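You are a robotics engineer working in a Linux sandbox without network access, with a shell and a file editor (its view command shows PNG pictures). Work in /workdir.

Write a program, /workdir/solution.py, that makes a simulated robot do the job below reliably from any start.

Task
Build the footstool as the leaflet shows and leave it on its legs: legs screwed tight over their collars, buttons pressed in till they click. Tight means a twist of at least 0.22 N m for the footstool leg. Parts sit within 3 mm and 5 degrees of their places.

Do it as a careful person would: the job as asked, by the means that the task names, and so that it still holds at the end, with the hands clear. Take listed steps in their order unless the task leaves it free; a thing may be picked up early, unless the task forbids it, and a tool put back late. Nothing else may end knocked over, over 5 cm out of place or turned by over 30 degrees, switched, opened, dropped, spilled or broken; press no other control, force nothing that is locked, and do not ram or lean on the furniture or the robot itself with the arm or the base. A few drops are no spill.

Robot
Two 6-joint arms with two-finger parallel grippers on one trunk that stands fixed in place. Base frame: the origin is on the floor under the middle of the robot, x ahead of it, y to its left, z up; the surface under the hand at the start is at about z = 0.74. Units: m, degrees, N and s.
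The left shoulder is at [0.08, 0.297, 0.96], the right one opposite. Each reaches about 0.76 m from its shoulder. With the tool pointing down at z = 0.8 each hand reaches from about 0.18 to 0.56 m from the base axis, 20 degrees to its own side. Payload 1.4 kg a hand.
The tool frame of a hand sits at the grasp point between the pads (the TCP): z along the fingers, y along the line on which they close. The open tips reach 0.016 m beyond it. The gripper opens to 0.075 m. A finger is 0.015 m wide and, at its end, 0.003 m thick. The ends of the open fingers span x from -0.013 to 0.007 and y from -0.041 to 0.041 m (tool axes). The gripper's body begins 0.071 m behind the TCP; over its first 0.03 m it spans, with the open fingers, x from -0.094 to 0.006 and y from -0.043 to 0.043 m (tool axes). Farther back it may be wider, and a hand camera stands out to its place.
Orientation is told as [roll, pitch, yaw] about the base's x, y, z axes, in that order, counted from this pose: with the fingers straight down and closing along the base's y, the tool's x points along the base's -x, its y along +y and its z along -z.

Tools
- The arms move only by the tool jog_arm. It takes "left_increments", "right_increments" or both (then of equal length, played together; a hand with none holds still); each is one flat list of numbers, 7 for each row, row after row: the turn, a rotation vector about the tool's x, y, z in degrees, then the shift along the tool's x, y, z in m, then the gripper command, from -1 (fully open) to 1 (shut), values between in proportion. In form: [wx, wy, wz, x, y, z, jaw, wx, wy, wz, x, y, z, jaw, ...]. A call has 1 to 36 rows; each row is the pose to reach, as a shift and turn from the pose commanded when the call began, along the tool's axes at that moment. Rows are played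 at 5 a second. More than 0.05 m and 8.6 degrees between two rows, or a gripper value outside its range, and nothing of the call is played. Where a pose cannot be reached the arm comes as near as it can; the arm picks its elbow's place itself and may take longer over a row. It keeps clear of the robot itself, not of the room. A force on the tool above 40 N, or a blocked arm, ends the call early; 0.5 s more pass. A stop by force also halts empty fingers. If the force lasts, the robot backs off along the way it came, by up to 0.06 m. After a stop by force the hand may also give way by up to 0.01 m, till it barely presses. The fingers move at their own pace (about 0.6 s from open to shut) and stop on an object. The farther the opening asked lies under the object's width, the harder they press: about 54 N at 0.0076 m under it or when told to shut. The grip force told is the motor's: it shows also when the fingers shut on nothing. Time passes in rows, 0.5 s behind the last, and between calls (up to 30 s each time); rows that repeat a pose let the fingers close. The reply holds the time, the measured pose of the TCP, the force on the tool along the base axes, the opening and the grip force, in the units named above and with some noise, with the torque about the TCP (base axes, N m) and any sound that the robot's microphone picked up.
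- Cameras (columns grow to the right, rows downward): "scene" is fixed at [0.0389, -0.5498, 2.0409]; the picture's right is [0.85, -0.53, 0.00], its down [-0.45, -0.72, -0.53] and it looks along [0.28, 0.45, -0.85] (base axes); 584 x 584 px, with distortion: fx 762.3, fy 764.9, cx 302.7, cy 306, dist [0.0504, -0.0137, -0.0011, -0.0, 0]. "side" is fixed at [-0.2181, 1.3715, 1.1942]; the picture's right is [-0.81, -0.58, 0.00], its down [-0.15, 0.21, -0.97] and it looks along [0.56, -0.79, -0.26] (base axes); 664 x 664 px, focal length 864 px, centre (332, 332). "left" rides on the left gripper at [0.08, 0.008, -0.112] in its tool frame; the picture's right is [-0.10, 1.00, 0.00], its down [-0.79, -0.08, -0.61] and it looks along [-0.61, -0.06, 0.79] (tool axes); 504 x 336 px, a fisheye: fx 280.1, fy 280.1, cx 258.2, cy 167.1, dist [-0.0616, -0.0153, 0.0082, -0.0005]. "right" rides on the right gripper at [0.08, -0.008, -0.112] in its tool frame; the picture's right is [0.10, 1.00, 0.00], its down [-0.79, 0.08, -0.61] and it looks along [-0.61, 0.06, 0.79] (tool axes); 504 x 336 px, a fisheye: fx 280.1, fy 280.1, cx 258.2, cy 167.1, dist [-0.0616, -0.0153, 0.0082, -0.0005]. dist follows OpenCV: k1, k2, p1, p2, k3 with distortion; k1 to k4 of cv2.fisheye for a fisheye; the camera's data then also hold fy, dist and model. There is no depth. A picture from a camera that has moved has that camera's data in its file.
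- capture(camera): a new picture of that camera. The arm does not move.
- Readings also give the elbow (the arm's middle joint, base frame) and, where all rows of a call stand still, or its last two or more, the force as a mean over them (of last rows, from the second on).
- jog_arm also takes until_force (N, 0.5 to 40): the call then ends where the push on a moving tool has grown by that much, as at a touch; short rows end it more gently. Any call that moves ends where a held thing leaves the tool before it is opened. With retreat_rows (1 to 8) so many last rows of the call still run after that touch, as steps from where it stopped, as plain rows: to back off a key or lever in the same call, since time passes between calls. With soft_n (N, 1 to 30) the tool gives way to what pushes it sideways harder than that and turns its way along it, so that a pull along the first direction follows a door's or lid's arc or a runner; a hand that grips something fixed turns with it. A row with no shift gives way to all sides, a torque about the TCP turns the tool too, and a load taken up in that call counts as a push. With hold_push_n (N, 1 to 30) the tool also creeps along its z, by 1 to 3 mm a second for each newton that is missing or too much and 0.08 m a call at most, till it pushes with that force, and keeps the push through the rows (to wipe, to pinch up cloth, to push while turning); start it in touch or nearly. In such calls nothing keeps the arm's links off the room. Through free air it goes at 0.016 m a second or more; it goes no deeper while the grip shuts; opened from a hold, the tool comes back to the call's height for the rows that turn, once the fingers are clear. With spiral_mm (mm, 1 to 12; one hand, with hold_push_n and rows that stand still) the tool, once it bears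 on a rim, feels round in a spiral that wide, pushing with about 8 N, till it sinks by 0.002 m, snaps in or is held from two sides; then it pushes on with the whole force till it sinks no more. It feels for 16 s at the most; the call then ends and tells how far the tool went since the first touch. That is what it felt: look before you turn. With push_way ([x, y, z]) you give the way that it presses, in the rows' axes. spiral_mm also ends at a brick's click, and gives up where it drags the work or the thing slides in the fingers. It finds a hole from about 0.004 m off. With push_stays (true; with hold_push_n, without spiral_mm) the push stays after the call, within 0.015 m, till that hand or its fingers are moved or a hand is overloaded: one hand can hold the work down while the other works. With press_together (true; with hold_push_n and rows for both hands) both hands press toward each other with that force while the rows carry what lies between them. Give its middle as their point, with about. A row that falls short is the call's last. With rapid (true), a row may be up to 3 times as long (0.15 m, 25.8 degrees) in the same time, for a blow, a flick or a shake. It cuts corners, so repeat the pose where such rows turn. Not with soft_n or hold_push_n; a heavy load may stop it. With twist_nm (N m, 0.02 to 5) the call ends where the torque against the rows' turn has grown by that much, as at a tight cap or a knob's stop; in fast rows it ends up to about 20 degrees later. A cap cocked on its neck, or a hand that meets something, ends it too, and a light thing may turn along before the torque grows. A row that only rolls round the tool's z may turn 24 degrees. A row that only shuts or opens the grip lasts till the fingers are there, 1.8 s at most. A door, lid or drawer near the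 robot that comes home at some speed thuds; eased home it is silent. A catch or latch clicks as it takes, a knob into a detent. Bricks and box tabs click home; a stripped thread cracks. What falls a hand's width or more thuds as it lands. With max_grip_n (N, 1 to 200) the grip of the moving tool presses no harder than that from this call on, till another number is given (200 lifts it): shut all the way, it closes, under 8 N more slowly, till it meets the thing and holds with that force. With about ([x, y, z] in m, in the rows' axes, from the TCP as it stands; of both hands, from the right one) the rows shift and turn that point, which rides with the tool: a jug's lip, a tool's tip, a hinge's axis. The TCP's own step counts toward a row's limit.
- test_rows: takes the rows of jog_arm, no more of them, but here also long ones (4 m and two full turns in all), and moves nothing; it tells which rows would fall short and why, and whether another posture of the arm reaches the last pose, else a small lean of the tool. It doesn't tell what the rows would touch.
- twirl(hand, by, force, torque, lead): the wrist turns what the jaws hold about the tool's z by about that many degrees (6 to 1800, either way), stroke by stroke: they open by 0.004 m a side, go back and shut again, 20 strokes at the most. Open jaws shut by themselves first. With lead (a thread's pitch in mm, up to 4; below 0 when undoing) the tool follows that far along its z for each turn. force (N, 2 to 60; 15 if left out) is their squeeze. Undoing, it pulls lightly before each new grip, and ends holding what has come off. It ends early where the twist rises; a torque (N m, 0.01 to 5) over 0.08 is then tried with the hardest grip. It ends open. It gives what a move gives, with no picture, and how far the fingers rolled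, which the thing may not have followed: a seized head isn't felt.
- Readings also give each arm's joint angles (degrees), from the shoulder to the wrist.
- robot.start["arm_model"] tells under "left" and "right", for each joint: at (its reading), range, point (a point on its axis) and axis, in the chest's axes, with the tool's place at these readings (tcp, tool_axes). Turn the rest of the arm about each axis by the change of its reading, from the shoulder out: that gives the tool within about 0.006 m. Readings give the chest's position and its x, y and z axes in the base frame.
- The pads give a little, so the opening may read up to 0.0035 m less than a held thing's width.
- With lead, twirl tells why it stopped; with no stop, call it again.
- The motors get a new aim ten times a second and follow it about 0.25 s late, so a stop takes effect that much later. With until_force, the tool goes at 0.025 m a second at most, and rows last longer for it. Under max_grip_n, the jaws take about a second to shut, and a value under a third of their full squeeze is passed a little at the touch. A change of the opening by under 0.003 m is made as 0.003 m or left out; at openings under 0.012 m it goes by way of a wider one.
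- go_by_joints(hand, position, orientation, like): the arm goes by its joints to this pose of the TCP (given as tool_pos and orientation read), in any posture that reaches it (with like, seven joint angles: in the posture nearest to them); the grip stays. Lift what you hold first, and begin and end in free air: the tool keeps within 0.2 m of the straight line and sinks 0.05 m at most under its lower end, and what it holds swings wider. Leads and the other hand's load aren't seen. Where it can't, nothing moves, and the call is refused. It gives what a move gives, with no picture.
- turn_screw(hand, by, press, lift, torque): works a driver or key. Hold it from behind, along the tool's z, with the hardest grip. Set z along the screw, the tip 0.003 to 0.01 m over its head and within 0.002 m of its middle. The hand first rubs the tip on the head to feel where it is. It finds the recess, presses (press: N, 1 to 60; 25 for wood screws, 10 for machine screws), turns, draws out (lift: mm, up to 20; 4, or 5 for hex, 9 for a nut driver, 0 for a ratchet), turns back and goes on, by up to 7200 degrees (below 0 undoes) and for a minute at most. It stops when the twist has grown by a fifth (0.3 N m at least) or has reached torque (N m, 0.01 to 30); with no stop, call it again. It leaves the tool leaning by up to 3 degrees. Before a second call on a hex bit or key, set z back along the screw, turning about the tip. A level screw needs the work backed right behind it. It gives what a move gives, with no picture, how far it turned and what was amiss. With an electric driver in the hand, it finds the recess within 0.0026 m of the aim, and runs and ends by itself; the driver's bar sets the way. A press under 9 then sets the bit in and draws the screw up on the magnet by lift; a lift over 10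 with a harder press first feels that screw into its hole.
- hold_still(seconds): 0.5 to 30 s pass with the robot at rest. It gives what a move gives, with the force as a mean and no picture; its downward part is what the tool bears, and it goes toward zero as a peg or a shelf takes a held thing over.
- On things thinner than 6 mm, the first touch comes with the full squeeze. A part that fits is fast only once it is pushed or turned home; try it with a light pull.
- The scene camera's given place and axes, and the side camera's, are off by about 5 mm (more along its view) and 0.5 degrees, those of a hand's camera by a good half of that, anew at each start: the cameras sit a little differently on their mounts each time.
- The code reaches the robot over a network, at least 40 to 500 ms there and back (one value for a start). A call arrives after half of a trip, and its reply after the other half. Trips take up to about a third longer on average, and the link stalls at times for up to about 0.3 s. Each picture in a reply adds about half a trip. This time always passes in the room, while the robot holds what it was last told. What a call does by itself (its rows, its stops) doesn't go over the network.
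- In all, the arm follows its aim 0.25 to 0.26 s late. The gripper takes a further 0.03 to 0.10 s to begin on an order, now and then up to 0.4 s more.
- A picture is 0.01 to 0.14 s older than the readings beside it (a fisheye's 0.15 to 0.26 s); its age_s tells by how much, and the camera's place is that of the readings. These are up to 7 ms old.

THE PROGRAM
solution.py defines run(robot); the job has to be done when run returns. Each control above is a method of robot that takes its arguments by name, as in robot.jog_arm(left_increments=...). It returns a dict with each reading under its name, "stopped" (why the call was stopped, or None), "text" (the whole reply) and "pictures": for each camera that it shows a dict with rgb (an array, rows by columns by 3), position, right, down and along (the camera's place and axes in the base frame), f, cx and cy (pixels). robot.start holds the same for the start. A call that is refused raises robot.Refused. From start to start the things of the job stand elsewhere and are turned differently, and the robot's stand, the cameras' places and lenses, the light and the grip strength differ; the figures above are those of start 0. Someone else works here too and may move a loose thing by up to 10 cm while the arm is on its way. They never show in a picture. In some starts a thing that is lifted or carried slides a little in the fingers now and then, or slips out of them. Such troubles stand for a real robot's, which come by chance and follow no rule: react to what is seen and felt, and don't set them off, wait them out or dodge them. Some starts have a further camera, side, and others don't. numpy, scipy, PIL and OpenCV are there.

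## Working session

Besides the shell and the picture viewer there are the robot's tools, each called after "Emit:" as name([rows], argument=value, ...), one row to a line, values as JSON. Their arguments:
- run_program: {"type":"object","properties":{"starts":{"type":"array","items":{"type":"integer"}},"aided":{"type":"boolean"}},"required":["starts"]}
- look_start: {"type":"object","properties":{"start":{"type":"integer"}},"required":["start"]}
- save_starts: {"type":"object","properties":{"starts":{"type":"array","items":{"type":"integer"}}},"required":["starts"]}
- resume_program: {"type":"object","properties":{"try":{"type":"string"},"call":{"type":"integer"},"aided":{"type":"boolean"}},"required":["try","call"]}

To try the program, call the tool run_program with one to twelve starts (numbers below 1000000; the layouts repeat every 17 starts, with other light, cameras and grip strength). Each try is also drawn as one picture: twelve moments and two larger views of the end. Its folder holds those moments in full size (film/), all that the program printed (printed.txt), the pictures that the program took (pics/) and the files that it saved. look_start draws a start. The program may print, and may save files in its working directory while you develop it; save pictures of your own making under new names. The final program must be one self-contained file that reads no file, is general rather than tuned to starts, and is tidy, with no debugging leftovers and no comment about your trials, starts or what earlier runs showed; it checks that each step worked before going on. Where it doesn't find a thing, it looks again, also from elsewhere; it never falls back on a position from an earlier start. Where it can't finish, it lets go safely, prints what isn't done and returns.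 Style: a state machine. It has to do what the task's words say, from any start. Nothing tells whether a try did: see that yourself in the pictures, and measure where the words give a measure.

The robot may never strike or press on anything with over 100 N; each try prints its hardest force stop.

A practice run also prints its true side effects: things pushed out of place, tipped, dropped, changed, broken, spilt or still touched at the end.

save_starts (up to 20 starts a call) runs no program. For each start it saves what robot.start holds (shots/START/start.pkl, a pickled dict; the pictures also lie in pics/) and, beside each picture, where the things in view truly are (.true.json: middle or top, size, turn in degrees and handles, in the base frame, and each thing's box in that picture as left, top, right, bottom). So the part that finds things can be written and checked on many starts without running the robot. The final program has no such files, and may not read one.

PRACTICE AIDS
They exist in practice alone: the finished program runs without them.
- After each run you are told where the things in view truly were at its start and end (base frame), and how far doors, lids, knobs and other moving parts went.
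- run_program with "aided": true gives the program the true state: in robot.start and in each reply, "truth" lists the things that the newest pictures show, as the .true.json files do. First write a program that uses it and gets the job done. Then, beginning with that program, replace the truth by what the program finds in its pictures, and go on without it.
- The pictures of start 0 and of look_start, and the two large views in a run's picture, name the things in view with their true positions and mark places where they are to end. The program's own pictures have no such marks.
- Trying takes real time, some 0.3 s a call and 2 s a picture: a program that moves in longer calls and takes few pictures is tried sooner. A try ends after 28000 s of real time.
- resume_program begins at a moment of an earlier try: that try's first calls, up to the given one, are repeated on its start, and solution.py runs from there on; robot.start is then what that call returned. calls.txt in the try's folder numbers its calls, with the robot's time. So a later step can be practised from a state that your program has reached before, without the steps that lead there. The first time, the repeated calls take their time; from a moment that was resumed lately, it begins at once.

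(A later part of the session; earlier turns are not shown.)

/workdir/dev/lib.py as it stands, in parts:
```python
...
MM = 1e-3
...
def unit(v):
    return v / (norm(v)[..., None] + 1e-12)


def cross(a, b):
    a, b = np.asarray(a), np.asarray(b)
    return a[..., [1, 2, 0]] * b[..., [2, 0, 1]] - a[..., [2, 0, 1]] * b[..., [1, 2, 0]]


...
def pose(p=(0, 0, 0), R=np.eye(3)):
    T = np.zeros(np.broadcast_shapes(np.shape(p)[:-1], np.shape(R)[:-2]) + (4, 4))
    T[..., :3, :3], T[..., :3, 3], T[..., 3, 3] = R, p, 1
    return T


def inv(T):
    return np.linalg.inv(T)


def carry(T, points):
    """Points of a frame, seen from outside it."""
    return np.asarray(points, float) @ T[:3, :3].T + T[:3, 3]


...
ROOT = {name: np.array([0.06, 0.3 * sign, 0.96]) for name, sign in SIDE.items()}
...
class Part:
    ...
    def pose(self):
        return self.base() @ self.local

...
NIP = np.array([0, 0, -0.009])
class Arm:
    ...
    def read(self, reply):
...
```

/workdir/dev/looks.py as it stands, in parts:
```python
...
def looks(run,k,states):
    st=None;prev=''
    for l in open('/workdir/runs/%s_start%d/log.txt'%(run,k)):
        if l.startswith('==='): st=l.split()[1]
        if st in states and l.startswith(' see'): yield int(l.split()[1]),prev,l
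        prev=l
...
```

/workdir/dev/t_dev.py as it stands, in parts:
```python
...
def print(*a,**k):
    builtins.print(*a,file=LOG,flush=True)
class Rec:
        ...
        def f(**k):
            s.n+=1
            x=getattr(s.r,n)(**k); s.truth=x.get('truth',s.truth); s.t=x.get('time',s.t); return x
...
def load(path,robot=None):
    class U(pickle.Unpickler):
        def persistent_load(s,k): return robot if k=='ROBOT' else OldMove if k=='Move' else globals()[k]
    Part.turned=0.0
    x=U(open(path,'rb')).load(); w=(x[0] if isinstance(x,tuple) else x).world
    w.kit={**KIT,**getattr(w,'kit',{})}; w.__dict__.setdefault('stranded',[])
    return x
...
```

```bash
cd /workdir; cat dev/src/50_plan.py; sed -n 1,110p dev/src/10_view.py
```

```text
# ---------------------------------------------------------------- keeping clear

# Balls that fill the robot's parts, in mm: x, y, z, radius. A finger's y counts from its inner face.
FINGER_BALLS = np.array([
    [-5.5, 1.7, -14.4, 1.7], [0, 1.7, -14.4, 1.7], [5.5, 1.7, -14.4, 1.7], [-5, 2.5, -4, 2.5], [3, 2.5, -4, 2.5],
    [11, 2.5, -4, 2.5], [-4, 3.3, 5, 3.3], [7, 3.3, 5, 3.3], [18, 3.3, 5, 3.3], [-3, 4.5, 16, 4.5],
    [11, 4.5, 16, 4.5], [25, 4.5, 16, 4.5], [0, 7, 29, 7], [15, 7, 29, 7], [30, 7, 29, 7],
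    [3, 10, 44, 10], [21, 10, 44, 10], [40, 10, 46, 10], [4, 13, 61, 13], [27, 13, 62, 13],
    [50, 13, 63, 13], [70, 10, 66, 10], [87, 7, 69, 7]]) * MM
HAND_BALLS = np.vstack([
    np.c_[grid([8, 44, 80], [-30, 0, 30], [86]), np.full(9, 17)],
    [[44, 0, 120, 38], [44, 0, 166, 42], [-5, 0, 128, 12], [-28, 0, 126, 10], [-50, 0, 124, 10],
     [-70, 0, 122, 12], [-87, 8, 120, 19], [-87, -8, 120, 19]]]) * MM
LINK_BALLS = (
    (1, np.array([[0, 0, z, 50] for z in (70, 135, 200, 264)]) * MM),
    (2, np.array([[x, 0, 60, 42] for x in (20, 65, 110, 155, 200, 245)]) * MM),
    (3, np.array([[62, 0, -74, 40], [40, 0, -30, 35]]) * MM))
LINK_COUNT = sum(len(balls) for _, balls in LINK_BALLS)
PLATFORM = Shape("platform", None, [block([-0.3, 0.169], both(0.45), [0.808, 0.866])], [np.zeros((0, 10))])
PARKED = {side: np.array([70 * sign, -10, 22, -20, 0, 0]) * DEG for side, sign in SIDE.items()}
SWEEP = np.array([0.5, 0.4, 0.3, 0.2, 0.15, 0.1])
FAR = 0.06


def arm_balls(arm, postures, opening):
    """Middles of the balls that fill the arm, for each posture, and their radii; fingers first."""
    T, places, _, links = chain(arm.side, postures)
    finger = FINGER_BALLS + [0, opening / 2, 0, 0]
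    groups = [(T[:, :3, :3], T[:, :3, 3], np.vstack([finger, finger * [1, -1, 1, 1], HAND_BALLS]))]
    groups += [(links[:, j], places[:, j], balls) for j, balls in LINK_BALLS]
    middles = [balls[:, :3] @ R.transpose(0, 2, 1) + p[:, None] for R, p, balls in groups]
    return carry(arm.errors.stand(), np.hstack(middles)), np.concatenate([g[2][:, 3] for g in groups])


def room_around(middles, radii, bodies):
    """For each set of balls, how near it comes to any of the bodies; FAR at most."""
    room = np.full(middles.shape[:2], FAR)
    radii = np.broadcast_to(radii, room.shape)
    low, high = middles.min(1) - radii.max() - FAR, middles.max(1) + radii.max() + FAR
    for shape, T in bodies:
        corners = carry(T, shape.corners)
        least, most = corners.min(0), corners.max(0)
        sets = np.flatnonzero(np.all((low < most) & (high > least), 1))
        if len(sets):
            apart = np.maximum(least - middles[sets], middles[sets] - most).max(-1) - radii[sets]
            i, j = np.nonzero(apart < room[sets])
            i = sets[i]
            room[i, j] = np.minimum(room[i, j], shape.distance(carry(inv(T), middles[i, j])) - radii[i, j])
    return room.min(1)


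def from_segment(points, a, b):
    share = np.clip(np.sum((points - a) * (b - a), -1) / (norm(b - a) ** 2 + 1e-12), 0, 1)
    return norm(points - a - share[..., None] * (b - a))


def ways_off(arm, T):
    """Straight ways by which a hand may leave a pose, the more natural ones first."""
    inward, ahead, back = unit((ROOT[arm.side] - T[:3, 3]) * [1, 1, 0]), T[:3, 0], T[:3, 2]
    return unit(np.array([Z, Z + back, back, Z + inward, back - ahead, back + ahead, 0.2 * Z - ahead]))


class Space:
    """The room that one arm has, with everything else standing still."""

    def __init__(self, world, arm, but=(), alone=False):
        self.arm, self.other, self.burden = arm, None, (arm.burden, arm.burden_at)
        self.bodies = world.bodies(*but, *(part for item in (arm, *but) for part in world.family(item))) + world.fixtures
        if not alone:
            other = next(a for a in world.arms if a is not arm)
            self.other = arm_balls(other, other.posture[None], other.opening)
        self.load = np.vstack([np.zeros((0, 3))] + [carry(inv(arm.pose) @ part.pose, part.shape.skin)
                                                    for part in world.family(arm)])
        # The pad is carried nearly level, or its weight turns it in the fingers.
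        self.up = arm.held.local[:3, 2] if arm.held and arm.held.shape is PAD else None

    def room(self, postures, opening, load=True):
        """How near the arm, and what it carries, comes to anything in each posture."""
        reached = self.arm.room(postures, *self.burden * load) > 1.5 * DEG
        if load and self.up is not None:
            tilts = np.arccos(self.arm.hand_at(np.vstack([postures, self.arm.posture]))[:, 2, :3] @ (0.9999 * self.up))
            reached &= tilts[:-1] < max(tilts[-1], 20 * DEG) + 4 * DEG
        room = np.full(len(postures), -1.0)
        if reached.any():
            middles, radii = arm_balls(self.arm, postures[reached], opening)
            apart = middles[..., 2] - TABLE
            if load and len(self.load):
                T = self.arm.hand_at(postures[reached])
                points = self.load @ T[:, :3, :3].transpose(0, 2, 1) + T[:, None, :3, 3]
                own = [(cdist(a, b[-LINK_COUNT:]) - radii[-LINK_COUNT:]).min(1) for a, b in zip(points, middles)]
                apart = np.hstack([np.minimum(points[..., 2] - TABLE, np.add(own, 0.017)), apart])
                middles, radii = np.hstack([points, middles]), np.r_[np.zeros(len(self.load)), radii]
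            for end in (ROOT[self.arm.side] - 0.09 * Z, middles[:, 3 - LINK_COUNT, None]):
                own = from_segment(middles[:, :-LINK_COUNT], ROOT[self.arm.side], end) - 0.06
                apart[:, :-LINK_COUNT] = np.minimum(apart[:, :-LINK_COUNT], own)
            if self.other:
                between = cdist(middles.reshape(-1, 3), self.other[0][0]) - self.other[1] - 0.015
                apart = np.minimum(apart, between.min(1).reshape(apart.shape))
            room[reached] = np.minimum(room_around(middles, radii, self.bodies), (apart - radii).min(1))
        return room

    def way_off(self, T, by, opening):
        """The pose this far from a given one whose straight way leaves the most room."""
        ways = by * ways_off(self.arm, T)
        rooms = [self.room(self.arm.reach(shifted(T, np.linspace(0.2, 1, 5)[:, None] * way)), opening) for way in ways]
        best = np.argmax([room.min() + 0.2 * room.mean() - 0.7 * MM * i for i, room in enumerate(rooms)])
        if rooms[best].min() > -1:
            return shifted(T, ways[best])
        return self.way_off(T, by / 2, opening) if by > 0.015 else T

    def snag(self, a, b, opening, caution):
        """Where the way by the joints fails to keep its distance, if anywhere; less is asked near an end that has less."""
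        postures = np.linspace(a, b, int(np.abs(b - a) @ SWEEP / 0.02) + 3)
        places, room = forward(self.arm.side, postures)[:, :3, 3], self.room(postures, opening)
        asked = (room[[0, -1]] - 3 * MM + 0.15 * cdist(places, places[[0, -1]])).min(1)
        spare = room - np.minimum(asked, caution * np.minimum(asked, 0.022))
        return postures[spare.argmin()] if spare.min() < 0 else None

    def leads(self, posture, opening):
        """Postures by way of which the arm may get clear from this one."""
        arm, T = self.arm, self.arm.hand_at(posture)
        leads = np.vstack([arm.reach(shifted(T, by * ways_off(arm, T))) for by in (0.04, 0.08, 0.13)]
                          + [posture - np.eye(6)[1] * raised * DEG for raised in (12, 24, 40)])
        return leads[self.room(leads, opening) > np.clip(0.7 * self.room(posture[None], opening), 0, 0.022)]

    def waypoints(self, start, goal, opening, dice):
        """Free postures round about the straight way and above it."""
        arm, count = self.arm, 600
        shares = dice.choice([0, 0, 0.25, 0.5, 0.75, 1, 1], (count, 6))
        nodes = start + np.where(dice.random((count, 6)) < 0.7, shares[:, :1], shares) * (goal - start)
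        nodes[::5, 1:] += dice.random((count // 5, 1)) * (PARKED[arm.side] - nodes[::5])[:, 1:]
        nodes += dice.uniform(0.1, 1.2, (count, 1)) * dice.normal([0, -14, -15, 0, 0, 0], [20, 20, 20, 25, 10, 20], (count, 6)) * DEG
        if len(self.load):
            T = arm.hand_at(nodes)
            if self.up is not None:
                T[:, :3, :3] = Rotation.from_rotvec(cross(T[:, :3, :3] @ self.up, 0.9 * Z)).as_matrix() @ T[:, :3, :3]
            lowest = (T[:, 2, :3] @ self.load.T).min(1) + T[:, 2, 3]
            nodes = arm.reach(shifted(T, np.maximum(TABLE + dice.uniform(0.04, 0.11, count) - lowest, 0)[:, None] * Z))
        return nodes[self.room(nodes, opening) > 0.026][:130]

    def route(self, start, goal, opening):
        """Postures that lead to the goal without touching anything, with narrower margins if need be."""
        zero = self.arm.errors.values[Errors.ZERO]
        start = np.clip(start, JOINT_LOW + zero + 4 * DEG, JOINT_HIGH + zero - 2 * DEG)
        if self.snag(start, goal, opening, 1) is None:
            return [goal]
        dice = np.random.default_rng(0)
        ends = np.vstack([start, goal, self.leads(start, opening), self.leads(goal, opening)])
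        for caution in (1, 0.5):
            way = self.shortest(np.vstack([ends, self.waypoints(start, goal, opening, dice)]), opening, caution)
            if way:
                return way
        raise Trouble(f"the {self.arm.side} arm finds no free way")

    def shortest(self, nodes, opening, caution):
        """A free way from the first posture to the second by the others. Legs that pass near a snag are shunned."""
        places, points = forward(self.arm.side, nodes)[:, :3, 3] * [1, 1, 1.6], nodes * SWEEP
        lengths = cdist(places, places) + 0.12 * cdist(nodes, nodes) + 0.03
        untested = np.ones(lengths.shape, bool)
        for _ in range(200):
            before = dijkstra(lengths, indices=0, return_predecessors=True)[1]
            way = [1]
            while way[0] > 0:
                way.insert(0, before[way[0]])
            if way[0] < 0:
                break
            for a, b in zip(way, way[1:]):
                snag = self.snag(nodes[a], nodes[b], opening, caution) if untested[a, b] else None
                untested[a, b] = False
                if snag is not None:
                    lengths[a, b] = lengths[b, a] = np.inf
                    lengths += 0.3 * untested * np.exp(-(from_segment(snag * SWEEP, points, points[:, None]) / 0.07) ** 2)
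                    break
            else:
                return list(nodes[way[1:]])
        return None


# ---------------------------------------------------------------- pictures

class View:
    """A picture of a hand's fisheye camera, with the posture in which it was taken."""

    def __init__(self, picture, arm):
        self.rgb = np.asarray(picture["rgb"])[..., :3].astype(np.uint8)
        self.focal = np.array([picture["f"], picture.get("fy", picture["f"])], float)
        self.centre = np.array([picture["cx"], picture["cy"]], float)
        self.bulge = np.r_[np.array(picture["dist"], float)[3::-1], 1.0]
        self.arm, self.seen, self.missed = arm, {}, set()
        self.posture = (arm.q.copy(), arm.slack.copy(), arm.load_torques())
        self.opening = arm.opening
        self.smooth = cv2.GaussianBlur(np.float32(self.rgb), (0, 0), 0.7)
        self.locate()
        self.mask_gripper(3 if arm.errors.values[Errors.MOUNT].any() else 12)
        level = np.log(self.smooth + 4)
        grey = level[cv2.erode(self.gripper, disc(25)) > 0]
        grey = grey[grey[:, 1] >= np.median(grey[:, 1])]
        arm.greys.append(np.median(grey - grey[:, 1:2], 0))
        self.colours = colour_maps(level, np.median(arm.greys[-12:], 0))

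    def locate(self):
        self.pose, self.effects = self.arm.errors.camera(*self.posture)
        self.palm = carry(self.pose @ inv(self.arm.errors.drawn_mount), 0.07 * Z)  # What is near it lies in shadow.

    def mask_gripper(self, margin):
        mask = np.zeros(self.rgb.shape[:2], np.uint8)
        to_camera = inv(self.arm.errors.mount())
        for finger, corners in GRIPPER_PATCHES:
            points = on_gripper(self.arm.side, self.opening, finger, corners, 0.008, closed=True)
            cv2.fillPoly(mask, [np.round(self.lens(carry(to_camera, points))).astype(np.int32)], 1)
        self.gripper = cv2.dilate(mask, disc(2 * margin + 1))

    def shows(self, colour, pixels):
        return sample(self.colours[colour], pixels) / np.float32(255)

    def free(self, pixels, margin=3):
        """Whether these pixels are in the picture and not behind the gripper."""
        return self.inside(pixels, margin) & (sample(self.gripper, pixels, cv2.INTER_NEAREST) == 0)

    def lens(self, P):
        """Pixels of points given in the camera's frame."""
        r = np.hypot(P[..., 0], P[..., 1]) + 1e-12
        angle = np.minimum(np.arctan2(r, P[..., 2]), 1.5)
        scale = angle * np.polyval(self.bulge, angle ** 2) / r
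        return P[..., :2] * scale[..., None] * self.focal + self.centre

    def project(self, P):
        return self.lens((np.asarray(P) - self.pose[:3, 3]) @ self.pose[:3, :3])

    def slopes(self, P, origin):
        """Pixels of points, and how they move under a twist of the points about an origin."""
        U = self.project(P[:, None] + 1e-6 * np.eye(4, 3, -1))
        G = (U[:, 1:] - U[:, :1]).transpose(0, 2, 1) / 1e-6
        return U[:, 0], np.concatenate([G, cross((P - origin)[:, None], G)], -1)

    def rays(self, pixels):
        d = (np.asarray(pixels, float) - self.centre) / self.focal
        r = norm(d) + 1e-12
        angle = r
        for _ in range(8):
            angle = r / np.polyval(self.bulge, angle ** 2)
        rays = np.concatenate([d * (np.sin(angle) / r)[..., None], np.cos(angle)[..., None]], -1)
        return rays @ self.pose[:3, :3].T

    def on_level(self, pixels, z):
        rays = self.rays(pixels)
        reach = (z - self.pose[2, 3]) / np.minimum(rays[..., 2], -1e-3)
        return self.pose[:3, 3] + rays * reach[..., None]

    def inside(self, pixels, margin=3):
        rows, columns = self.rgb.shape[:2]
        u, v = pixels[..., 0], pixels[..., 1]
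        return ((u > margin) & (u < columns - 1 - margin) & (v > margin) & (v < rows - 1 - margin)
                & (norm((pixels - self.centre) / self.focal) < 0.93 - margin / self.focal[0]))


def sample(image, pixels, method=cv2.INTER_LINEAR):
    shape = pixels.shape[:-1]
    if not pixels.size:
        return np.zeros(shape + image.shape[2:], image.dtype)
    where = pixels.reshape(-1, shape[-1] if shape else 1, 2).astype(np.float32)
    return cv2.remap(image, where, None, method, borderMode=cv2.BORDER_REPLICATE).reshape(shape + image.shape[2:])


def ramp(value, zero, one):
    return np.clip((value - zero) / (one - zero), 0, 1)


def colour_maps(level, grey):
    """How much each pixel looks like each of the parts' materials, from 0 to 255."""
    r, g, b = (level - grey).transpose(2, 0, 1)
    green = 2 * g - r - b
    warm = np.maximum(ramp(r - b, -0.03, 0.2) * ramp(r - g, -0.2, -0.1), ramp(level[..., 0], 5.28, 5.4))
    maps = {"warm": warm,
            "table": (1 - warm) * ramp(b - r, 0.08, 0.2) * ramp(b - g, 0, 0.08),
            "walnut": warm * ramp(green, 0.04, -0.02),
            "wood": warm * ramp(green, -0.06, 0.02) * ramp(green, 0.42, 0.3),
            "brass": warm * ramp(green, 0.15, 0.28) * ramp(green, 0.75, 0.6),
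            "yellow": warm * ramp(green, 0.35, 0.6)}
    return {name: np.uint8(255 * share) for name, share in maps.items()}


def disc(size):
    return cv2.getStructuringElement(cv2.MORPH_ELLIPSE, (size, size))
```

```bash
cd /workdir/dev; cat looks.py lg.sh tr.sh m.py sum2.sh; cat tl.py
```

```text
exec(open('/workdir/dev/jobs.py').read())
def looks(run,k,states):
    st=None;prev=''
    for l in open('/workdir/runs/%s_start%d/log.txt'%(run,k)):
        if l.startswith('==='): st=l.split()[1]
        if st in states and l.startswith(' see'): yield int(l.split()[1]),prev,l
        prev=l
def look_job(run,k,n): return revive('/workdir/runs/%s_start%d/look%03d.pkl'%(run,k,n))
# lg.sh RUN START FROM TO [exclude-regex]
awk -v a=$3 -v b=$4 '/^===/{c=$4} /^ see/{c=$2} c>=a && c<=b' /workdir/runs/$1_start$2/log.txt | grep -Ev "${5:-nudge}" | sed -E 's/ +/ /g; s/\[ /[/g; s/ \]/]/g' | cut -c1-${W:-150}
# troubles of a run: tr.sh RUN [starts…]
r=$1; shift
for d in $( [ $# -gt 0 ] && for k in $@; do echo /workdir/runs/${r}_start$k; done || ls -d /workdir/runs/${r}_* ); do echo "--- $(basename $d)"; awk '/^===/{c=$4} /^ see/{c=$2} /^[a-z_]+: |Error|^HEARD.*thud/{print c, $0}' $d/log.txt | sed -E 's/ at \[[^]]*\]//; s/the //g; s/ to \[.*//; s/\[.*//' | cut -c1-${W:-80} | uniq -c -f1 | awk '{n=$1; $1=""; printf "%s%s;", $0, (n>1?" x" n:"")} END{print ""}'; done
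import sys,cv2,numpy as np
# m.py RUN cols scale start:call ...
cols=int(sys.argv[2]); z=float(sys.argv[3]); ims=[]
for s in sys.argv[4:]:
    k,n=map(int,s.split(':')); i=cv2.imread('/workdir/runs/%s_start%d/o%03d.jpg'%(sys.argv[1],k,n))
    i=cv2.resize(i,None,fx=z,fy=z,interpolation=cv2.INTER_AREA); cv2.putText(i,s,(4,18),0,.6,(0,255,255),2); ims.append(i)
while len(ims)%cols: ims.append(ims[0]*0)
cv2.imwrite('/workdir/view/a.png',np.vstack([np.hstack(ims[i:i+cols]) for i in range(0,len(ims),cols)]))
for k in ${@:-$(seq 0 16)}; do echo "--- $k buttons: $(grep '^fetch button' /tmp/dry$k.txt | awk '{printf "%s%.0f%s ",substr($7,1,1),$9,($12=="False"?"":"*")}') $(tail -1 /tmp/dry$k.txt)";  grep -v '^==\|^screw\|^fetch button\|^fetch collar\|^fetch leg\|shift button\|shift slat\|shift frame' /tmp/dry$k.txt | sed 's/ at .[^]]*]//;s/shift stool//;s/fetch //;s/ False//;s/cost //'| cut -c1-90 | uniq | head -9 | tr '\n' ';'; echo; done
exec(open('/workdir/dev/looks.py').read())
import re
ims=[]
for k in (2,3,5,6,8,9,10,11,12,13,15,16):
    L=open('/workdir/runs/026_start%d/log.txt'%k).read().split('\n'); st=None; out=[]
    for i,l in enumerate(L):
        if l.startswith('==='): st=l.split()[1]
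        if l.startswith(' see'): n=int(l.split()[1])
        if st=='legs' and l.startswith('in hand'):
            nx=next(x for x in L[i+1:] if x.startswith(('in hand','released','lost','legs:')))
            j=look_job('026',k,n); v=j.view; a=v.arm; p=a.held; w=j.world
            old=carry(inv(p.local),NIP)
            best=None
            for dz in (0,.008,-.008):
                t=Trace(v,LEG,p.pose@pose(dz*Z),w.bodies(p)); t.fit(np.diag((4*SLID)**2))
                if best is None or t.match>best.match+.01: best=t
            t=best; T=moved(t.start,t.twist); new=carry(inv(T)@a.pose,NIP)
            res={'in':'again','re':'ok','lo':'FELL','le':'trouble'}[nx[:2]]
            out.append('%d %s o%.1f z%.0f>%.0f m%.2f'%(n,res,a.opening/MM,old[2]/MM,new[2]/MM,t.match))
            if res=='FELL' or (k,len(out)) in((3,1),(11,1)):
                im=cv2.resize(np.clip(v.rgb*min(2.2,200/np.percentile(v.rgb,97)),0,255).astype(np.uint8),None,fx=2,fy=2)
                for P,c in ((carry(T,t.points),(0,255,0)),):
                    for u in v.project(P): cv2.circle(im,tuple(np.round(u*2+.5).astype(int)),2,c,-1)
                im=im[:,340:700].copy(); cv2.putText(im,'%d:%d'%(k,n),(5,30),0,1,(255,255,0),2); ims.append(cv2.resize(im[...,::-1],None,fx=.7,fy=.7,interpolation=cv2.INTER_AREA))
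    print(k,' | '.join(out))
sheet(ims[:12],6)
```

```bash
cd /workdir/dev; bash lg.sh 026 12 268 292; echo; bash lg.sh 026 8 452 475 | head -50
```

```text
 see 273 l [0.43 -0.14 0.66] leg:0.78/10
slid 0.782608695652174 1.0 [-3.41 0.41 2.86 -2.22 -0.21 -4.14] 0.031
seen [3.35 -3.14 38.9 -0.76 -1.6 -4.5]
 see 275 l [-0.75 0.35 -0.72] leg:0.85/14
 see 277 l [0.33 0.09 0.13] leg:0.89/16
in hand [-7.64 0.29 -14.47] lean 1.3 [0.98 -0.22 14.09] 
 feel [0.16 -0.83 0.44] [0.2 -0.3 2.6] 
lowered [0.32 -2.06 6.25 0.93 -0.13 5.97] [-1.7 -0.1 3.2] 
 see 288 l [0.04 0.35 -0.27] !leg:0.26/-1
lost sight of the leg at [0.439, 0.049, 0.843]
legs: the leg at [0.439, 0.049, 0.843] did not stay where it was put
=== legs call 289 t 586 cpu 23
 see 291 l [-0.98 -0.39 -0.26] 

 see 453 l [0.37 0.15 0.19] leg:1.00/1
seen [2.63 -0.64 34.02 -0.38 0.43 -0.05]
 see 455 l [1.1 -1.29 0.5] leg:0.97/1
 see 457 l [-0.42 -0.2 -0.37] leg:1.00/0
in hand [-1.25 -0.15 -11.55] lean 0.3 [0.12 -1.27 14.02] 
 feel [1.43 0.06 5.99] [0.7 -0.1 5.] 
 feel [1.2 -1.08 6.19] [4.7 -0.6 1.] 
 feel [1.31 0.59 6.39] [3.8 -1. 0.5] 
 feel [1.04 -1.03 6.34] [4.1 0.4 -0.3] 
 feel [1.21 0.55 6.47] [4.4 -0.6 -0.2] 
 feel [1.05 -0.9 6.45] [4.5 -0.3 1.4] 
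 feel [1.21 0.69 6.73] [4.5 -0.5 0.] 
 see 473 l [0.16 0.35 0.2] leg:1.00/0
in hand [-1.32 -0.13 -11.57] lean 0.7 [0.95 0.64 16.4] 
 feel [2.39 -0.55 5.57] [-0.5 -0.6 4.7] 
 feel [3.28 0.06 5.63] [3.4 -1. 2.5] 
 feel [3.59 0.44 6.] [4.7 -0.5 0.9] 
 feel [3.61 0.4 6.54] [4. 0. 0.9] 
 feel [1.58 -0.73 6.65] [3.4 0.3 0.4] 
 feel [2.03 -0. 6.42] [2.6 -1.1 0.3] 
 feel [3.54 0.83 7.1] [4.2 -1.7 -0.1] 
```

```bash
cd /workdir/dev; timeout 500 python tl.py | cut -c1-330
```

```text
2 281 ok o30.2 z13>8 m1.00
3 244 ok o31.9 z4>4 m0.97 | 327 ok o31.3 z10>-3 m0.97 | 394 ok o31.3 z10>2 m0.97 | 564 ok o31.9 z2>2 m0.97
5 278 again o31.7 z3>3 m1.00 | 288 ok o31.9 z3>3 m0.97 | 376 FELL o30.8 z15>4 m1.00 | 451 ok o31.2 z11>4 m1.00 | 571 ok o30.9 z12>2 m0.90
6 262 ok o31.2 z11>3 m1.00 | 347 FELL o31.2 z11>14 m0.94 | 377 ok o32.0 z1>-9 m0.91 | 530 ok o32.0 z1>1 m1.00
8 322 ok o31.8 z3>4 m1.00 | 457 again o31.4 z3>3 m1.00 | 473 again o31.4 z3>3 m1.00 | 489 again o31.4 z3>3 m1.00 | 502 ok o31.4 z3>3 m1.00 | 571 again o31.4 z4>4 m0.97 | 587 ok o31.1 z12>4 m0.94 | 765 again o31.1 z6>5 m1.00 | 780 ok o31.1 z6>5 m1.00
9 248 ok o31.5 z9>-2 m1.00 | 323 ok o31.1 z12>2 m1.00 | 394 ok o31.9 z-1>-1 m0.87 | 495 ok o31.5 z5>-1 m0.86
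10 309 ok o31.5 z2>2 m0.93 | 421 ok o31.3 z2>2 m1.00 | 558 again o31.0 z8>3 m0.93 | 567 again o30.9 z8>4 m0.93 | 580 again o30.9 z8>4 m0.94 | 593 trouble o30.9 z7>4 m0.93 | 630 ok o31.5 z1>1 m0.97 | 747 again o31.9 z0>-0 m1.00 | 759 ok o31.9 z0>-0 m1.00
11 328 ok o31.1 z12>3 m0.94 | 410 ok o30.9 z14>5 m1.00 | 493 ok o30.9 z7>4 m0.97 | 584 ok o31.7 z2>0 m0.83
12 277 FELL o31.0 z8>3 m1.00 | 308 ok o31.7 z2>2 m0.91 | 399 FELL o31.2 z11>2 m1.00 | 462 ok o31.9 z1>2 m0.84 | 581 FELL o31.2 z6>4 m0.84
13 283 ok o31.5 z3>3 m1.00 | 364 again o31.2 z11>-0 m0.90 | 378 again o31.2 z11>-0 m0.97 | 392 again o31.2 z11>-0 m0.79 | 406 FELL o31.2 z11>7 m0.81 | 434 ok o31.8 z1>2 m0.93 | 582 ok o31.8 z3>-1 m0.94 | 723 ok o31.8 z3>2 m0.97
15 296 ok o31.7 z2>-1 m0.93 | 393 ok o31.7 z2>1 m1.00 | 490 again o31.7 z2>-1 m0.90 | 503 ok o31.7 z2>1 m0.85 | 595 ok o31.4 z2>2 m1.00
16 227 again o31.9 z3>2 m1.00 | 238 again o31.9 z3>2 m1.00 | 253 ok o31.9 z3>3 m1.00 | 365 ok o31.4 z2>2 m0.94 | 454 ok o31.9 z2>1 m1.00 | 527 again o30.8 z9>5 m0.88 | 533 ok o30.8 z8>5 m0.75
```

```bash
cd /workdir/dev; cat > tmp.py <<'E'
exec(open('/workdir/dev/looks.py').read())
for k in (2,3,5,6,8,9,10,11,12,13,15,16):
    L=open('/workdir/runs/026_start%d/log.txt'%k).read().split('\n'); st=None; out=[]; on=False
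    for i,l in enumerate(L):
        if l.startswith('==='): st=l.split()[1]
        if st!='legs': continue
        if l.startswith('fetch leg'): pitch=l.split('pitch')[1].split()[0]
        if l.startswith('grip '): out.append('| p%s g%.1f/%.0f'%(pitch,float(l.split()[1])*1000,float(l.split()[2]))); on=3
        if l.startswith(' see') and on:
            n=int(l.split()[1]); j=load('/workdir/runs/026_start%d/look%03d.pkl'%(k,n)); a=j.view.arm
            if a.held: out.append('%.1f'%(a.opening*1000))
            on-=1
    print(k,' '.join(out)[:400])
E
timeout 500 python tmp.py
```

```text
2 | p40 g30.2/30 30.2 30.2 30.2
3 | p28 g31.9/27 31.9 31.9 31.9 | p28 g31.3/27 31.3 31.3 31.3 | p40 g31.3/26 31.3 31.3 31.3 | p35 g31.9/26 31.9 31.9 31.9
5 | p28 g31.7/30 31.7 31.7 31.7 | p48 g32.2/30 26.8 26.8 | p20 g30.8/28 30.8 30.8 30.8 | p10 g31.5/30 31.5 31.5 | p20 g31.2/27 31.2 31.2 31.2 | p20 g30.7/28 30.7 30.7 | p10 g30.9/28 30.9 30.9 30.9
6 | p35 g31.2/27 31.2 31.2 31.2 | p28 g31.2/28 31.2 31.2 31.2 | p0 g32.0/29 32.0 32.0 32.0 | p28 g32.0/28 32.0 32.0 32.0
8 | p28 g31.8/29 31.8 31.8 31.8 | p52 g31.1/28 31.1 31.1 | p20 g31.4/29 31.4 31.4 31.4 | p28 g31.4/29 31.4 31.4 31.4 | p20 g31.8/28 31.8 31.8 | p10 g31.1/29 31.1 31.1 31.1
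9 | p28 g31.5/32 31.5 31.5 31.5 | p28 g31.1/32 31.1 31.1 31.1 | p28 g31.9/27 31.9 31.9 31.9 | p20 g31.7/27 31.7 31.7 | p28 g31.5/26 31.5 31.5 31.5
10 | p52 g31.0/29 31.0 31.0 | p20 g31.3/28 31.5 31.5 31.5 | p20 g31.5/28 31.5 31.5 | p20 g31.3/29 31.3 31.3 31.3 | p52 g31.6/29 31.6 31.6 | p10 g31.2/30 31.2 31.2 31.2 | p52 g31.3/26 31.3 31.3 | p20 g31.0/28 31.0 31.0 31.0 | p28 g31.6/28 31.6 31.6 31.5 | p70 g31.9/27 31.9 31.9 | p20 g31.9/30 31.9 31.9 31.9
11 | p28 g31.1/26 31.1 31.1 31.1 | p40 g30.9/25 30.9 30.9 30.9 | p28 g30.9/26 30.9 30.9 30.9 | p28 g31.5/26 31.5 31.5 | p28 g31.7/27 31.7 31.7 31.7
12 | p28 g31.0/29 31.0 31.0 31.0 | p28 g31.7/26 31.7 31.7 31.7 | p55 g31.2/27 31.2 31.2 | p20 g31.2/29 31.2 31.2 31.2 | p28 g31.9/30 31.9 31.9 31.9 | p20 g31.4/30 31.4 | p40 g31.2/29 31.2 31.2 31.2
13 | p35 g31.5/29 31.5 31.5 31.5 | p20 g31.2/29 31.2 31.2 31.2 | p20 g31.8/30 31.8 31.8 31.8 | p0 g31.8/30 31.8 31.8 | p28 g31.8/29 31.8 31.8 31.8 | p105 g30.6/29 30.6 30.6 | p48 g30.9/29 30.9 30.9 | p20 g31.8/29 31.8 31.8 31.8
15 | p28 g31.7/29 31.7 31.7 31.7 | p40 g31.7/28 31.7 31.7 | p28 g31.7/28 31.7 31.7 31.7 | p20 g31.7/27 31.7 31.7 | p20 g31.7/28 31.7 31.7 31.7 | p20 g31.7/26 25.6 | p28 g31.4/28 31.4 31.4 31.4
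16 | p28 g31.9/27 31.9 31.9 31.9 | p40 g31.1/27 31.1 31.1 | p20 g31.4/26 31.4 31.4 31.4 | p82 g27.7/27 27.7 27.7 | p10 g31.9/27 31.9 31.9 31.9 | p28 g30.8/32 30.8 30.8 30.8
```

```bash
cd /workdir/dev; cat > tmp.py <<'E'
exec(open('/workdir/dev/looks.py').read())
import re
num=lambda s:[float(x) for x in re.findall(r'-?\d+\.?\d*(?:e-?\d+)?',s)]
for S in ('legs','buttons'):
  for k in (2,3,5,6,8,9,10,11,12,13,15,16):
    L=open('/workdir/runs/026_start%d/log.txt'%k).read().split('\n'); st=None; out=[]
    for i,l in enumerate(L):
        if l.startswith('==='): st=l.split()[1]
        if l.startswith(' see'): n=int(l.split()[1])
        if st==S and l.startswith('in hand'):
            F=[];nd=None
            for x in L[i+1:]:
                if x.startswith('  nudge'): nd=num(x)
                elif x.startswith('  feel'): F.append(num(x))
                else: break
            if not F: continue
            j=load('/workdir/runs/026_start%d/look%03d.pkl'%(k,n)); a=j.view.arm
            lev=carry(inv(a.held.local),NIP)[2]/MM
            if S=='legs' and lev>6: continue
            r=unit((a.pose[:3,3]-ROOT[a.side])*[1,1,0]); t=cross(Z,r); f=np.array(F[0][:3])
            out.append('%d%s h%.0f (%.1f,%.1f) z%.0f n%d%s'%(n,a.side[0],-nd[2],f@r,f@t,f[2],len(F),'' if F[-1][2]<2.5 else '!')+(' T(%.0f,%.0f)'%(np.array(F[0][6:9])@r,np.array(F[0][6:9])@t) if len(F[0])>8 else ''))
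    if out: print(S,k,' | '.join(out)[:1300])
E
timeout 500 python tmp.py
```

```text
legs 3 244r h15 (-1.3,0.7) z0 n1 | 564r h15 (-1.9,-0.1) z0 n1
legs 5 278l h14 (1.0,-0.1) z6 n7! | 288l h17 (4.0,-0.4) z6 n6
legs 6 377r h17 (-0.2,-0.5) z3 n2 | 530r h13 (-0.7,-0.2) z-0 n1
legs 8 322l h15 (-1.0,0.1) z-1 n1 | 457l h13 (1.4,0.2) z6 n7! | 473l h16 (2.4,-0.4) z6 n7! | 489l h16 (2.0,0.0) z5 n7! | 502l h15 (-0.7,-0.1) z1 n1 | 571r h15 (0.1,-0.1) z5 n7! | 765l h13 (0.8,-0.3) z5 n7! | 780l h15 (-0.4,-0.2) z0 n1
legs 9 394r h16 (1.1,0.4) z7 n6 | 495l h16 (-0.2,-0.2) z1 n1
legs 10 309l h14 (0.5,0.5) z6 n5 | 421l h15 (-2.0,0.4) z0 n1 | 630l h16 (5.2,-0.5) z6 n4 | 747l h14 (1.7,0.0) z6 n7! | 759l h16 (-0.8,0.2) z1 n1
legs 11 584l h16 (-1.9,0.4) z-0 n1
legs 12 308r h15 (-0.4,-0.1) z5 n3 | 462l h15 (-0.9,-0.1) z1 n1
legs 13 283l h15 (-1.1,0.3) z-1 n1 | 434r h15 (-0.4,0.1) z2 n1 | 582l h15 (-1.3,0.2) z-1 n1 | 723r h15 (-2.7,-0.2) z6 n3
legs 15 296r h15 (-1.3,-0.4) z2 n1 | 393l h16 (4.4,-0.0) z7 n5 | 490l h14 (1.6,-0.1) z7 n7! | 503l h18 (0.6,-0.2) z2 n1 | 595r h15 (-1.9,0.3) z1 n1
legs 16 227l h15 (2.2,-0.3) z6 n7! | 238l h17 (2.4,0.4) z6 n7! | 253l h16 (-0.6,-0.0) z-0 n1 | 365l h14 (-0.2,-0.5) z-0 n1 | 454l h16 (-0.7,0.3) z-0 n1
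buttons 3 806r h13 (-2.7,0.3) z3 n4 T(-3,-1) | 864r h19 (2.9,-0.2) z14 n7! T(1,-1) | 882r h23 (2.7,1.4) z18 n7! T(1,-1) | 900r h16 (12.2,-0.5) z9 n1! T(1,1) | 912r h16 (-13.4,-0.1) z11 n1! T(-1,-1) | 948r h18 (2.5,-6.8) z14 n2! T(1,-1) | 961r h19 (-1.9,9.5) z10 n7! T(0,0) | 979r h20 (2.8,-1.4) z14 n5! T(0,0) | 995r h10 (-12.9,5.2) z5 n1! T(1,-1) | 1028r h19 (2.9,-0.3) z13 n7! T(2,-1) | 1046r h21 (0.1,4.2) z16 n7! T(-1,12) | 1064r h21 (-9.5,3.5) z15 n3! T(-11,-1) | 1078r h11 (-6.8,11.6) z6 n1! T(-3,14) | 1112r h19 (1.8,-7.1) z13 n7! T(0,0) | 1130r h18 (3.6,0.1) z13 n7! T(1,1) | 1148r h10 (-12.5,-0.5) z3 n1! T(1,1) | 1160r h19 (0.7,-0.3) z14 n7! T(1,1) | 1215r h20 (1.9,6.1) z13 n5! T(1,1) | 1231r h22 (0.0,5.7) z15 n7! T(1,1) | 1249r h17 (16.6,10.6) z5 n1! T(1,0) | 1261r h12 (-8.0,5.0) z8 n7! T(1,-1)
buttons 11 836l h13 (-3.0,0.4) z3 n3 | 902l h14 (-0.6,0.1) z0 n1 | 934l h14 (-1.6,0.2) z3 n2 T(-3,1)
buttons 13 969l h15 (1.5,0.2) z8 n7! T(2,5) | 985l h14 (0.8,-0.7) z8 n7! T(-0,5) | 1000l h22 (0.6,0.6) z13 n7! T(-4,6) | 1043l h15 (1.7,0.3) z9 n7! | 1057l h16 (0.1,0.4) z9 n7! | 1069l h14 (3.8,0.7) z5 n7! | 1087l h12 (2.4,0.6) z6 n7! | 1148l h15 (3.7,-0.5) z8 n7! | 1163l h16 (7.1,-0.9) z11 n7! | 1203l h14 (4.6,0.2) z8 n7! T(3,8) | 1221l h25 (1.9,-0.2) z3 n7! T(-2,2) | 1239l h23 (-0.3,-1.1) z9 n7! T(-2,-5) | 1253l h21 (0.6,-0.0) z13 n7! T(1,-7)
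buttons 15 1245l h14 (-2.8,0.0) z4 n7! T(-3,0) | 1261l h24 (0.1,0.1) z5 n7! T(-1,4) | 1303l h14 (-0.0,-0.4) z2 n1 T(2,1) | 1331r h17 (-0.8,-0.1) z4 n3 | 1411l h20 (2.4,-0.6) z15 n5! | 1487l h20 (3.7,-0.2) z14 n6! | 1504l h20 (7.3,0.3) z14 n7! T(1,-1) | 1522l h19 (5.6,-5.1) z13 n7! | 1540l h11 (-3.7,9.0) z5 n7! T(1,-1) | 1613l h19 (4.4,-0.2) z14 n7! | 1631l h21 (9.2,-1.0) z14 n3! T(1,-0) | 1645l h9 (8.1,-0.8) z4 n7! T(1,-0) | 1663l h24 (7.1,5.3) z6 n7! T(1,0) | 1734l h19 (4.4,-0.5) z14 n7! | 1752l h19 (-2.7,-2.1) z14 n7! | 1770l h17 (5.6,-0.8) z12 n7! | 1788l h15 (-4.2,-0.4) z7 n7!
buttons 16 755l h15 (-0.3,0.2) z6 n7! | 803l h12 (1.0,-0.1) z4 n2 | 834l h15 (0.2,-0.2) z0 n1 | 876l h19 (2.4,0.5) z5 n7! | 889l h15 (-0.4,0.1) z5 n7! | 901l h17 (1.0,-0.3) z7 n7! | 913l h20 (2.1,1.0) z8 n7! | 953l h14 (0.4,-0.1) z2 n1 | 980l h15 (1.2,-0.4) z3 n2 T(1,-0) | 1010l h15 (0.5,0.6) z-0 n1 T(-1,-0) | 1077l h15 (-0.0,-0.1) z-2 n1 T(0,-1)
```

```bash
cd /workdir/runs; for d in 02[3-6]_start*; do awk -v d=$d '/^===/{st=$2} /^ see/{c=$2} st=="buttons" && (/^  press/||/^HEARD/||/^lowered/){s=s" | "$0} st=="buttons" && (/^released/||/^lost/||/^buttons:/||/^===/){if(s!=""){print d,c,s,"=>",substr($0,1,20)}; s=""}' $d/log.txt; done | sed -E 's/ +/ /g; s/\[ /[/g; s/ \]/]/g; s/lowered \[[^ ]+ [^ ]+ ([^ ]+) [^]]*\] \[[^]]*\]/low \1/; s/press ([0-9]+) (\[[^]]*\]) \[[^]]*\]/p\1 \2/g; s/_start/:/' | cut -c1-230 | tail -50
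```

```text
024:1 521 | low 2.99 | p9 [0.31 -0.65 0.53] | p13 [-0.27 -1.01 0.67] | p17 [-0.13 -1.3 0.64] => released [1.04 1.6
024:1 524 | HEARD snap | p10 [0.57 -0.22 -1.12] => === buttons call 535
024:1 573 | low 7.03 | lowered [-0.23 0.33 6.48 -1.4 0.58 0.2] [-0.5 0.9 4.8] | p9 [-0.6 0.03 -1.17] | p13 [1.04 -0.24 -0.49] | p17 [1.04 -0.37 -0.31] => released [0.8 -0.3
024:1 576 | p10 [9.7 -0.49 18.69] | p16 [10.72 -0.44 19.01] | p22 [13.04 -0.74 21.07] | p27 [12.88 0.1 22.5] => === buttons call 590
024:1 655 | low 5.29 | p9 [-0.27 -0.27 -0.63] | p13 [0.62 -0.49 -0.08] | p17 [1.71 -0.24 1.55] => released [0.47 -0.1
024:1 760 | low 0.71 | p9 [-0.23 0.41 1.21] | p13 [0.53 0.29 1.61] | p17 [2.33 -0.73 4.62] => released [0.07 -0.0
025:1 481 | low 5.47 TRUE [2. 0. 7.] tilt 2 | p9 [-0.25 0.27 5.7] TRUE [1. 0. 0.] tilt 3 | HEARD snap | p13 [0.09 -0.06 6.28] TRUE [1. 0. -1.] tilt 3 => released [-0.04 0.1
025:1 511 | low 2.42 TRUE [1. -0. 4.] tilt 0 | p9 [-0.07 -0.37 2.11] TRUE [-0. 1. 1.] tilt 0 | p13 [-0.48 -0.58 2.22] TRUE [1. -0. 0.] tilt 1 | p17 [1.39 -0.81 3.83] TRUE [1. -0. 0.] tilt 1 => released [-0.7 0.1
025:1 514 | HEARD snap | p10 [-0.66 -0.1 0.51] TRUE [1. -0. -1.] tilt 0 => === buttons call 520
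025:1 639 | low 2.74 TRUE [1. 0. -1.] tilt 0 | p9 [-0.13 0.17 1.59] TRUE [1. 0. -1.] tilt 0 | p13 [-1.15 0.28 1.23] TRUE [1. 0. -1.] tilt 0 | p17 [0.12 0.09 2.38] TRUE [1. 0. -1.] tilt 0 => released [-0.09 -0.0
026:11 851 | low 2.1 | p10 [-0.75 -0.21 -0.28] => released [0.06 -0.4
026:11 854 | HEARD snap | p10 [0.05 0.38 -1.36] => === buttons call 865
026:11 916 | low 0.95 | HEARD snap | p10 [-1.3 0.26 0.05] => released [-0.33 -0.1
026:11 947 | low 2.97 TRUE [2. 0. 6.] tilt 2 | HEARD snap | p10 [-0.04 -0.05 4.31] TRUE [-0. 0. 0.] tilt 2 => released [-0.48 0.2
026:15 1312 | low 2.09 TRUE [2. -0. 1.] tilt 2 | HEARD snap | p10 [-0.34 -0.2 -0.05] TRUE [2. -0. 0.] tilt 1 => released [0.17 -0.8
026:15 1345 | low 2.84 TRUE [1. 1. 0.] tilt 0 | p10 [0.12 -0.82 2.31] TRUE [1. -0. 0.] tilt 0 | HEARD snap => lost sight of the bu
026:16 816 | low 5.3 | HEARD snap | p10 [-0.71 -0.03 4.67] => released [0.17 -0.0
026:16 844 | low 0.52 | p10 [-0.48 1.02 -0.91] => released [0.29 -0.2
026:16 847 | HEARD snap | p10 [0.59 0.42 -0.75] => === buttons call 854
026:16 963 | low 0.57 | HEARD snap | p10 [-0.13 -0.1 1.03] => released [-0.09 -0.0
026:16 995 | low -0.54 TRUE [1. -0. 1.] tilt 1 | p10 [-1.06 0.26 -0.54] TRUE [1. -0. 1.] tilt 1 | HEARD snap | HEARD pop => released [-0. -0.3
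026:16 1019 | low 0.8 TRUE [-1. 0. 2.] tilt 3 | p10 [-0.38 0.01 0.05] TRUE [-1. 0. 1.] tilt 3 => released [-0.15 0.3
026:16 1022 | HEARD snap | p10 [-0.21 0.02 -0.46] TRUE [0. -1. 0.] tilt 0 => === buttons call 103
026:16 1086 | low -0.02 TRUE [0. -1. 0.] tilt 0 | p10 [-0.43 -0.33 -0.27] TRUE [0. -1. 0.] tilt 0 => released [-0.14 -0.4
026:16 1089 | HEARD snap | p10 [-0.07 -0.7 0.61] TRUE [0. -1. 0.] tilt 0 => === buttons call 109
026:3 820 | low -0.31 TRUE [1. -1. 2.] tilt 4 | HEARD snap | p10 [-0.32 -0.55 2.46] TRUE [1. -1. 0.] tilt 4 => lost sight of the bu
```

```bash
cd /workdir/dev; bash lg.sh 026 16 980 996; sed -n '986,996p' ../runs/026_start16/calls.txt | cut -c1-200; grep -h HEARD ../runs/02*/log.txt | sort | uniq -c
```

```text
 see 980 l [0.03 0.35 0.03] but:0.96/1
in hand [-1.33 -0.01 -12.79] lean 0.2 [-0.69 0.73 14.36] TRUE [-1. 1. 16.] tilt 1
 feel [1.24 -0.21 2.52] [3.2 1.3 1.8] TRUE [1. -0. 9.] tilt 1
 feel [0.45 -0.07 -0.24] [4.3 0.8 1.4] TRUE [-0. -1. 6.] tilt 1
lowered [1.21 0.22 -0.54 0.14 -1.02 -0.35] [1.5 -0.4 2.2] TRUE [1. -0. 1.] tilt 1
 press 10 [-1.06 0.26 -0.54] [-0.9 -1. 12.3] TRUE [1. -0. 1.] tilt 1
HEARD snap
HEARD pop
 see 995 l [-0.15 0.01 -0.25] 
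released [-0. -0.32 0.07 -0.21 -0.79 -0.09] TRUE [1. -0. 1.] tilt 0
=== buttons call 996 t 1751 cpu 63
fetch button at [0.508, -0.083, 0.757] left cost 2.0 pitch 35 False
986 1738.4 s jog_arm
987 1740.5 s jog_arm
988 1741.9 s jog_arm
989 1743.2 s jog_arm
990 1744.7 s jog_arm
991 1745.9 s jog_arm
992 1746.7 s jog_arm
993 1747.7 s jog_arm
994 1749.4 s jog_arm
995 1749.5 s capture
996 1750.7 s hold_still
      1 HEARD pop
     15 HEARD snap
      1 HEARD thud
```

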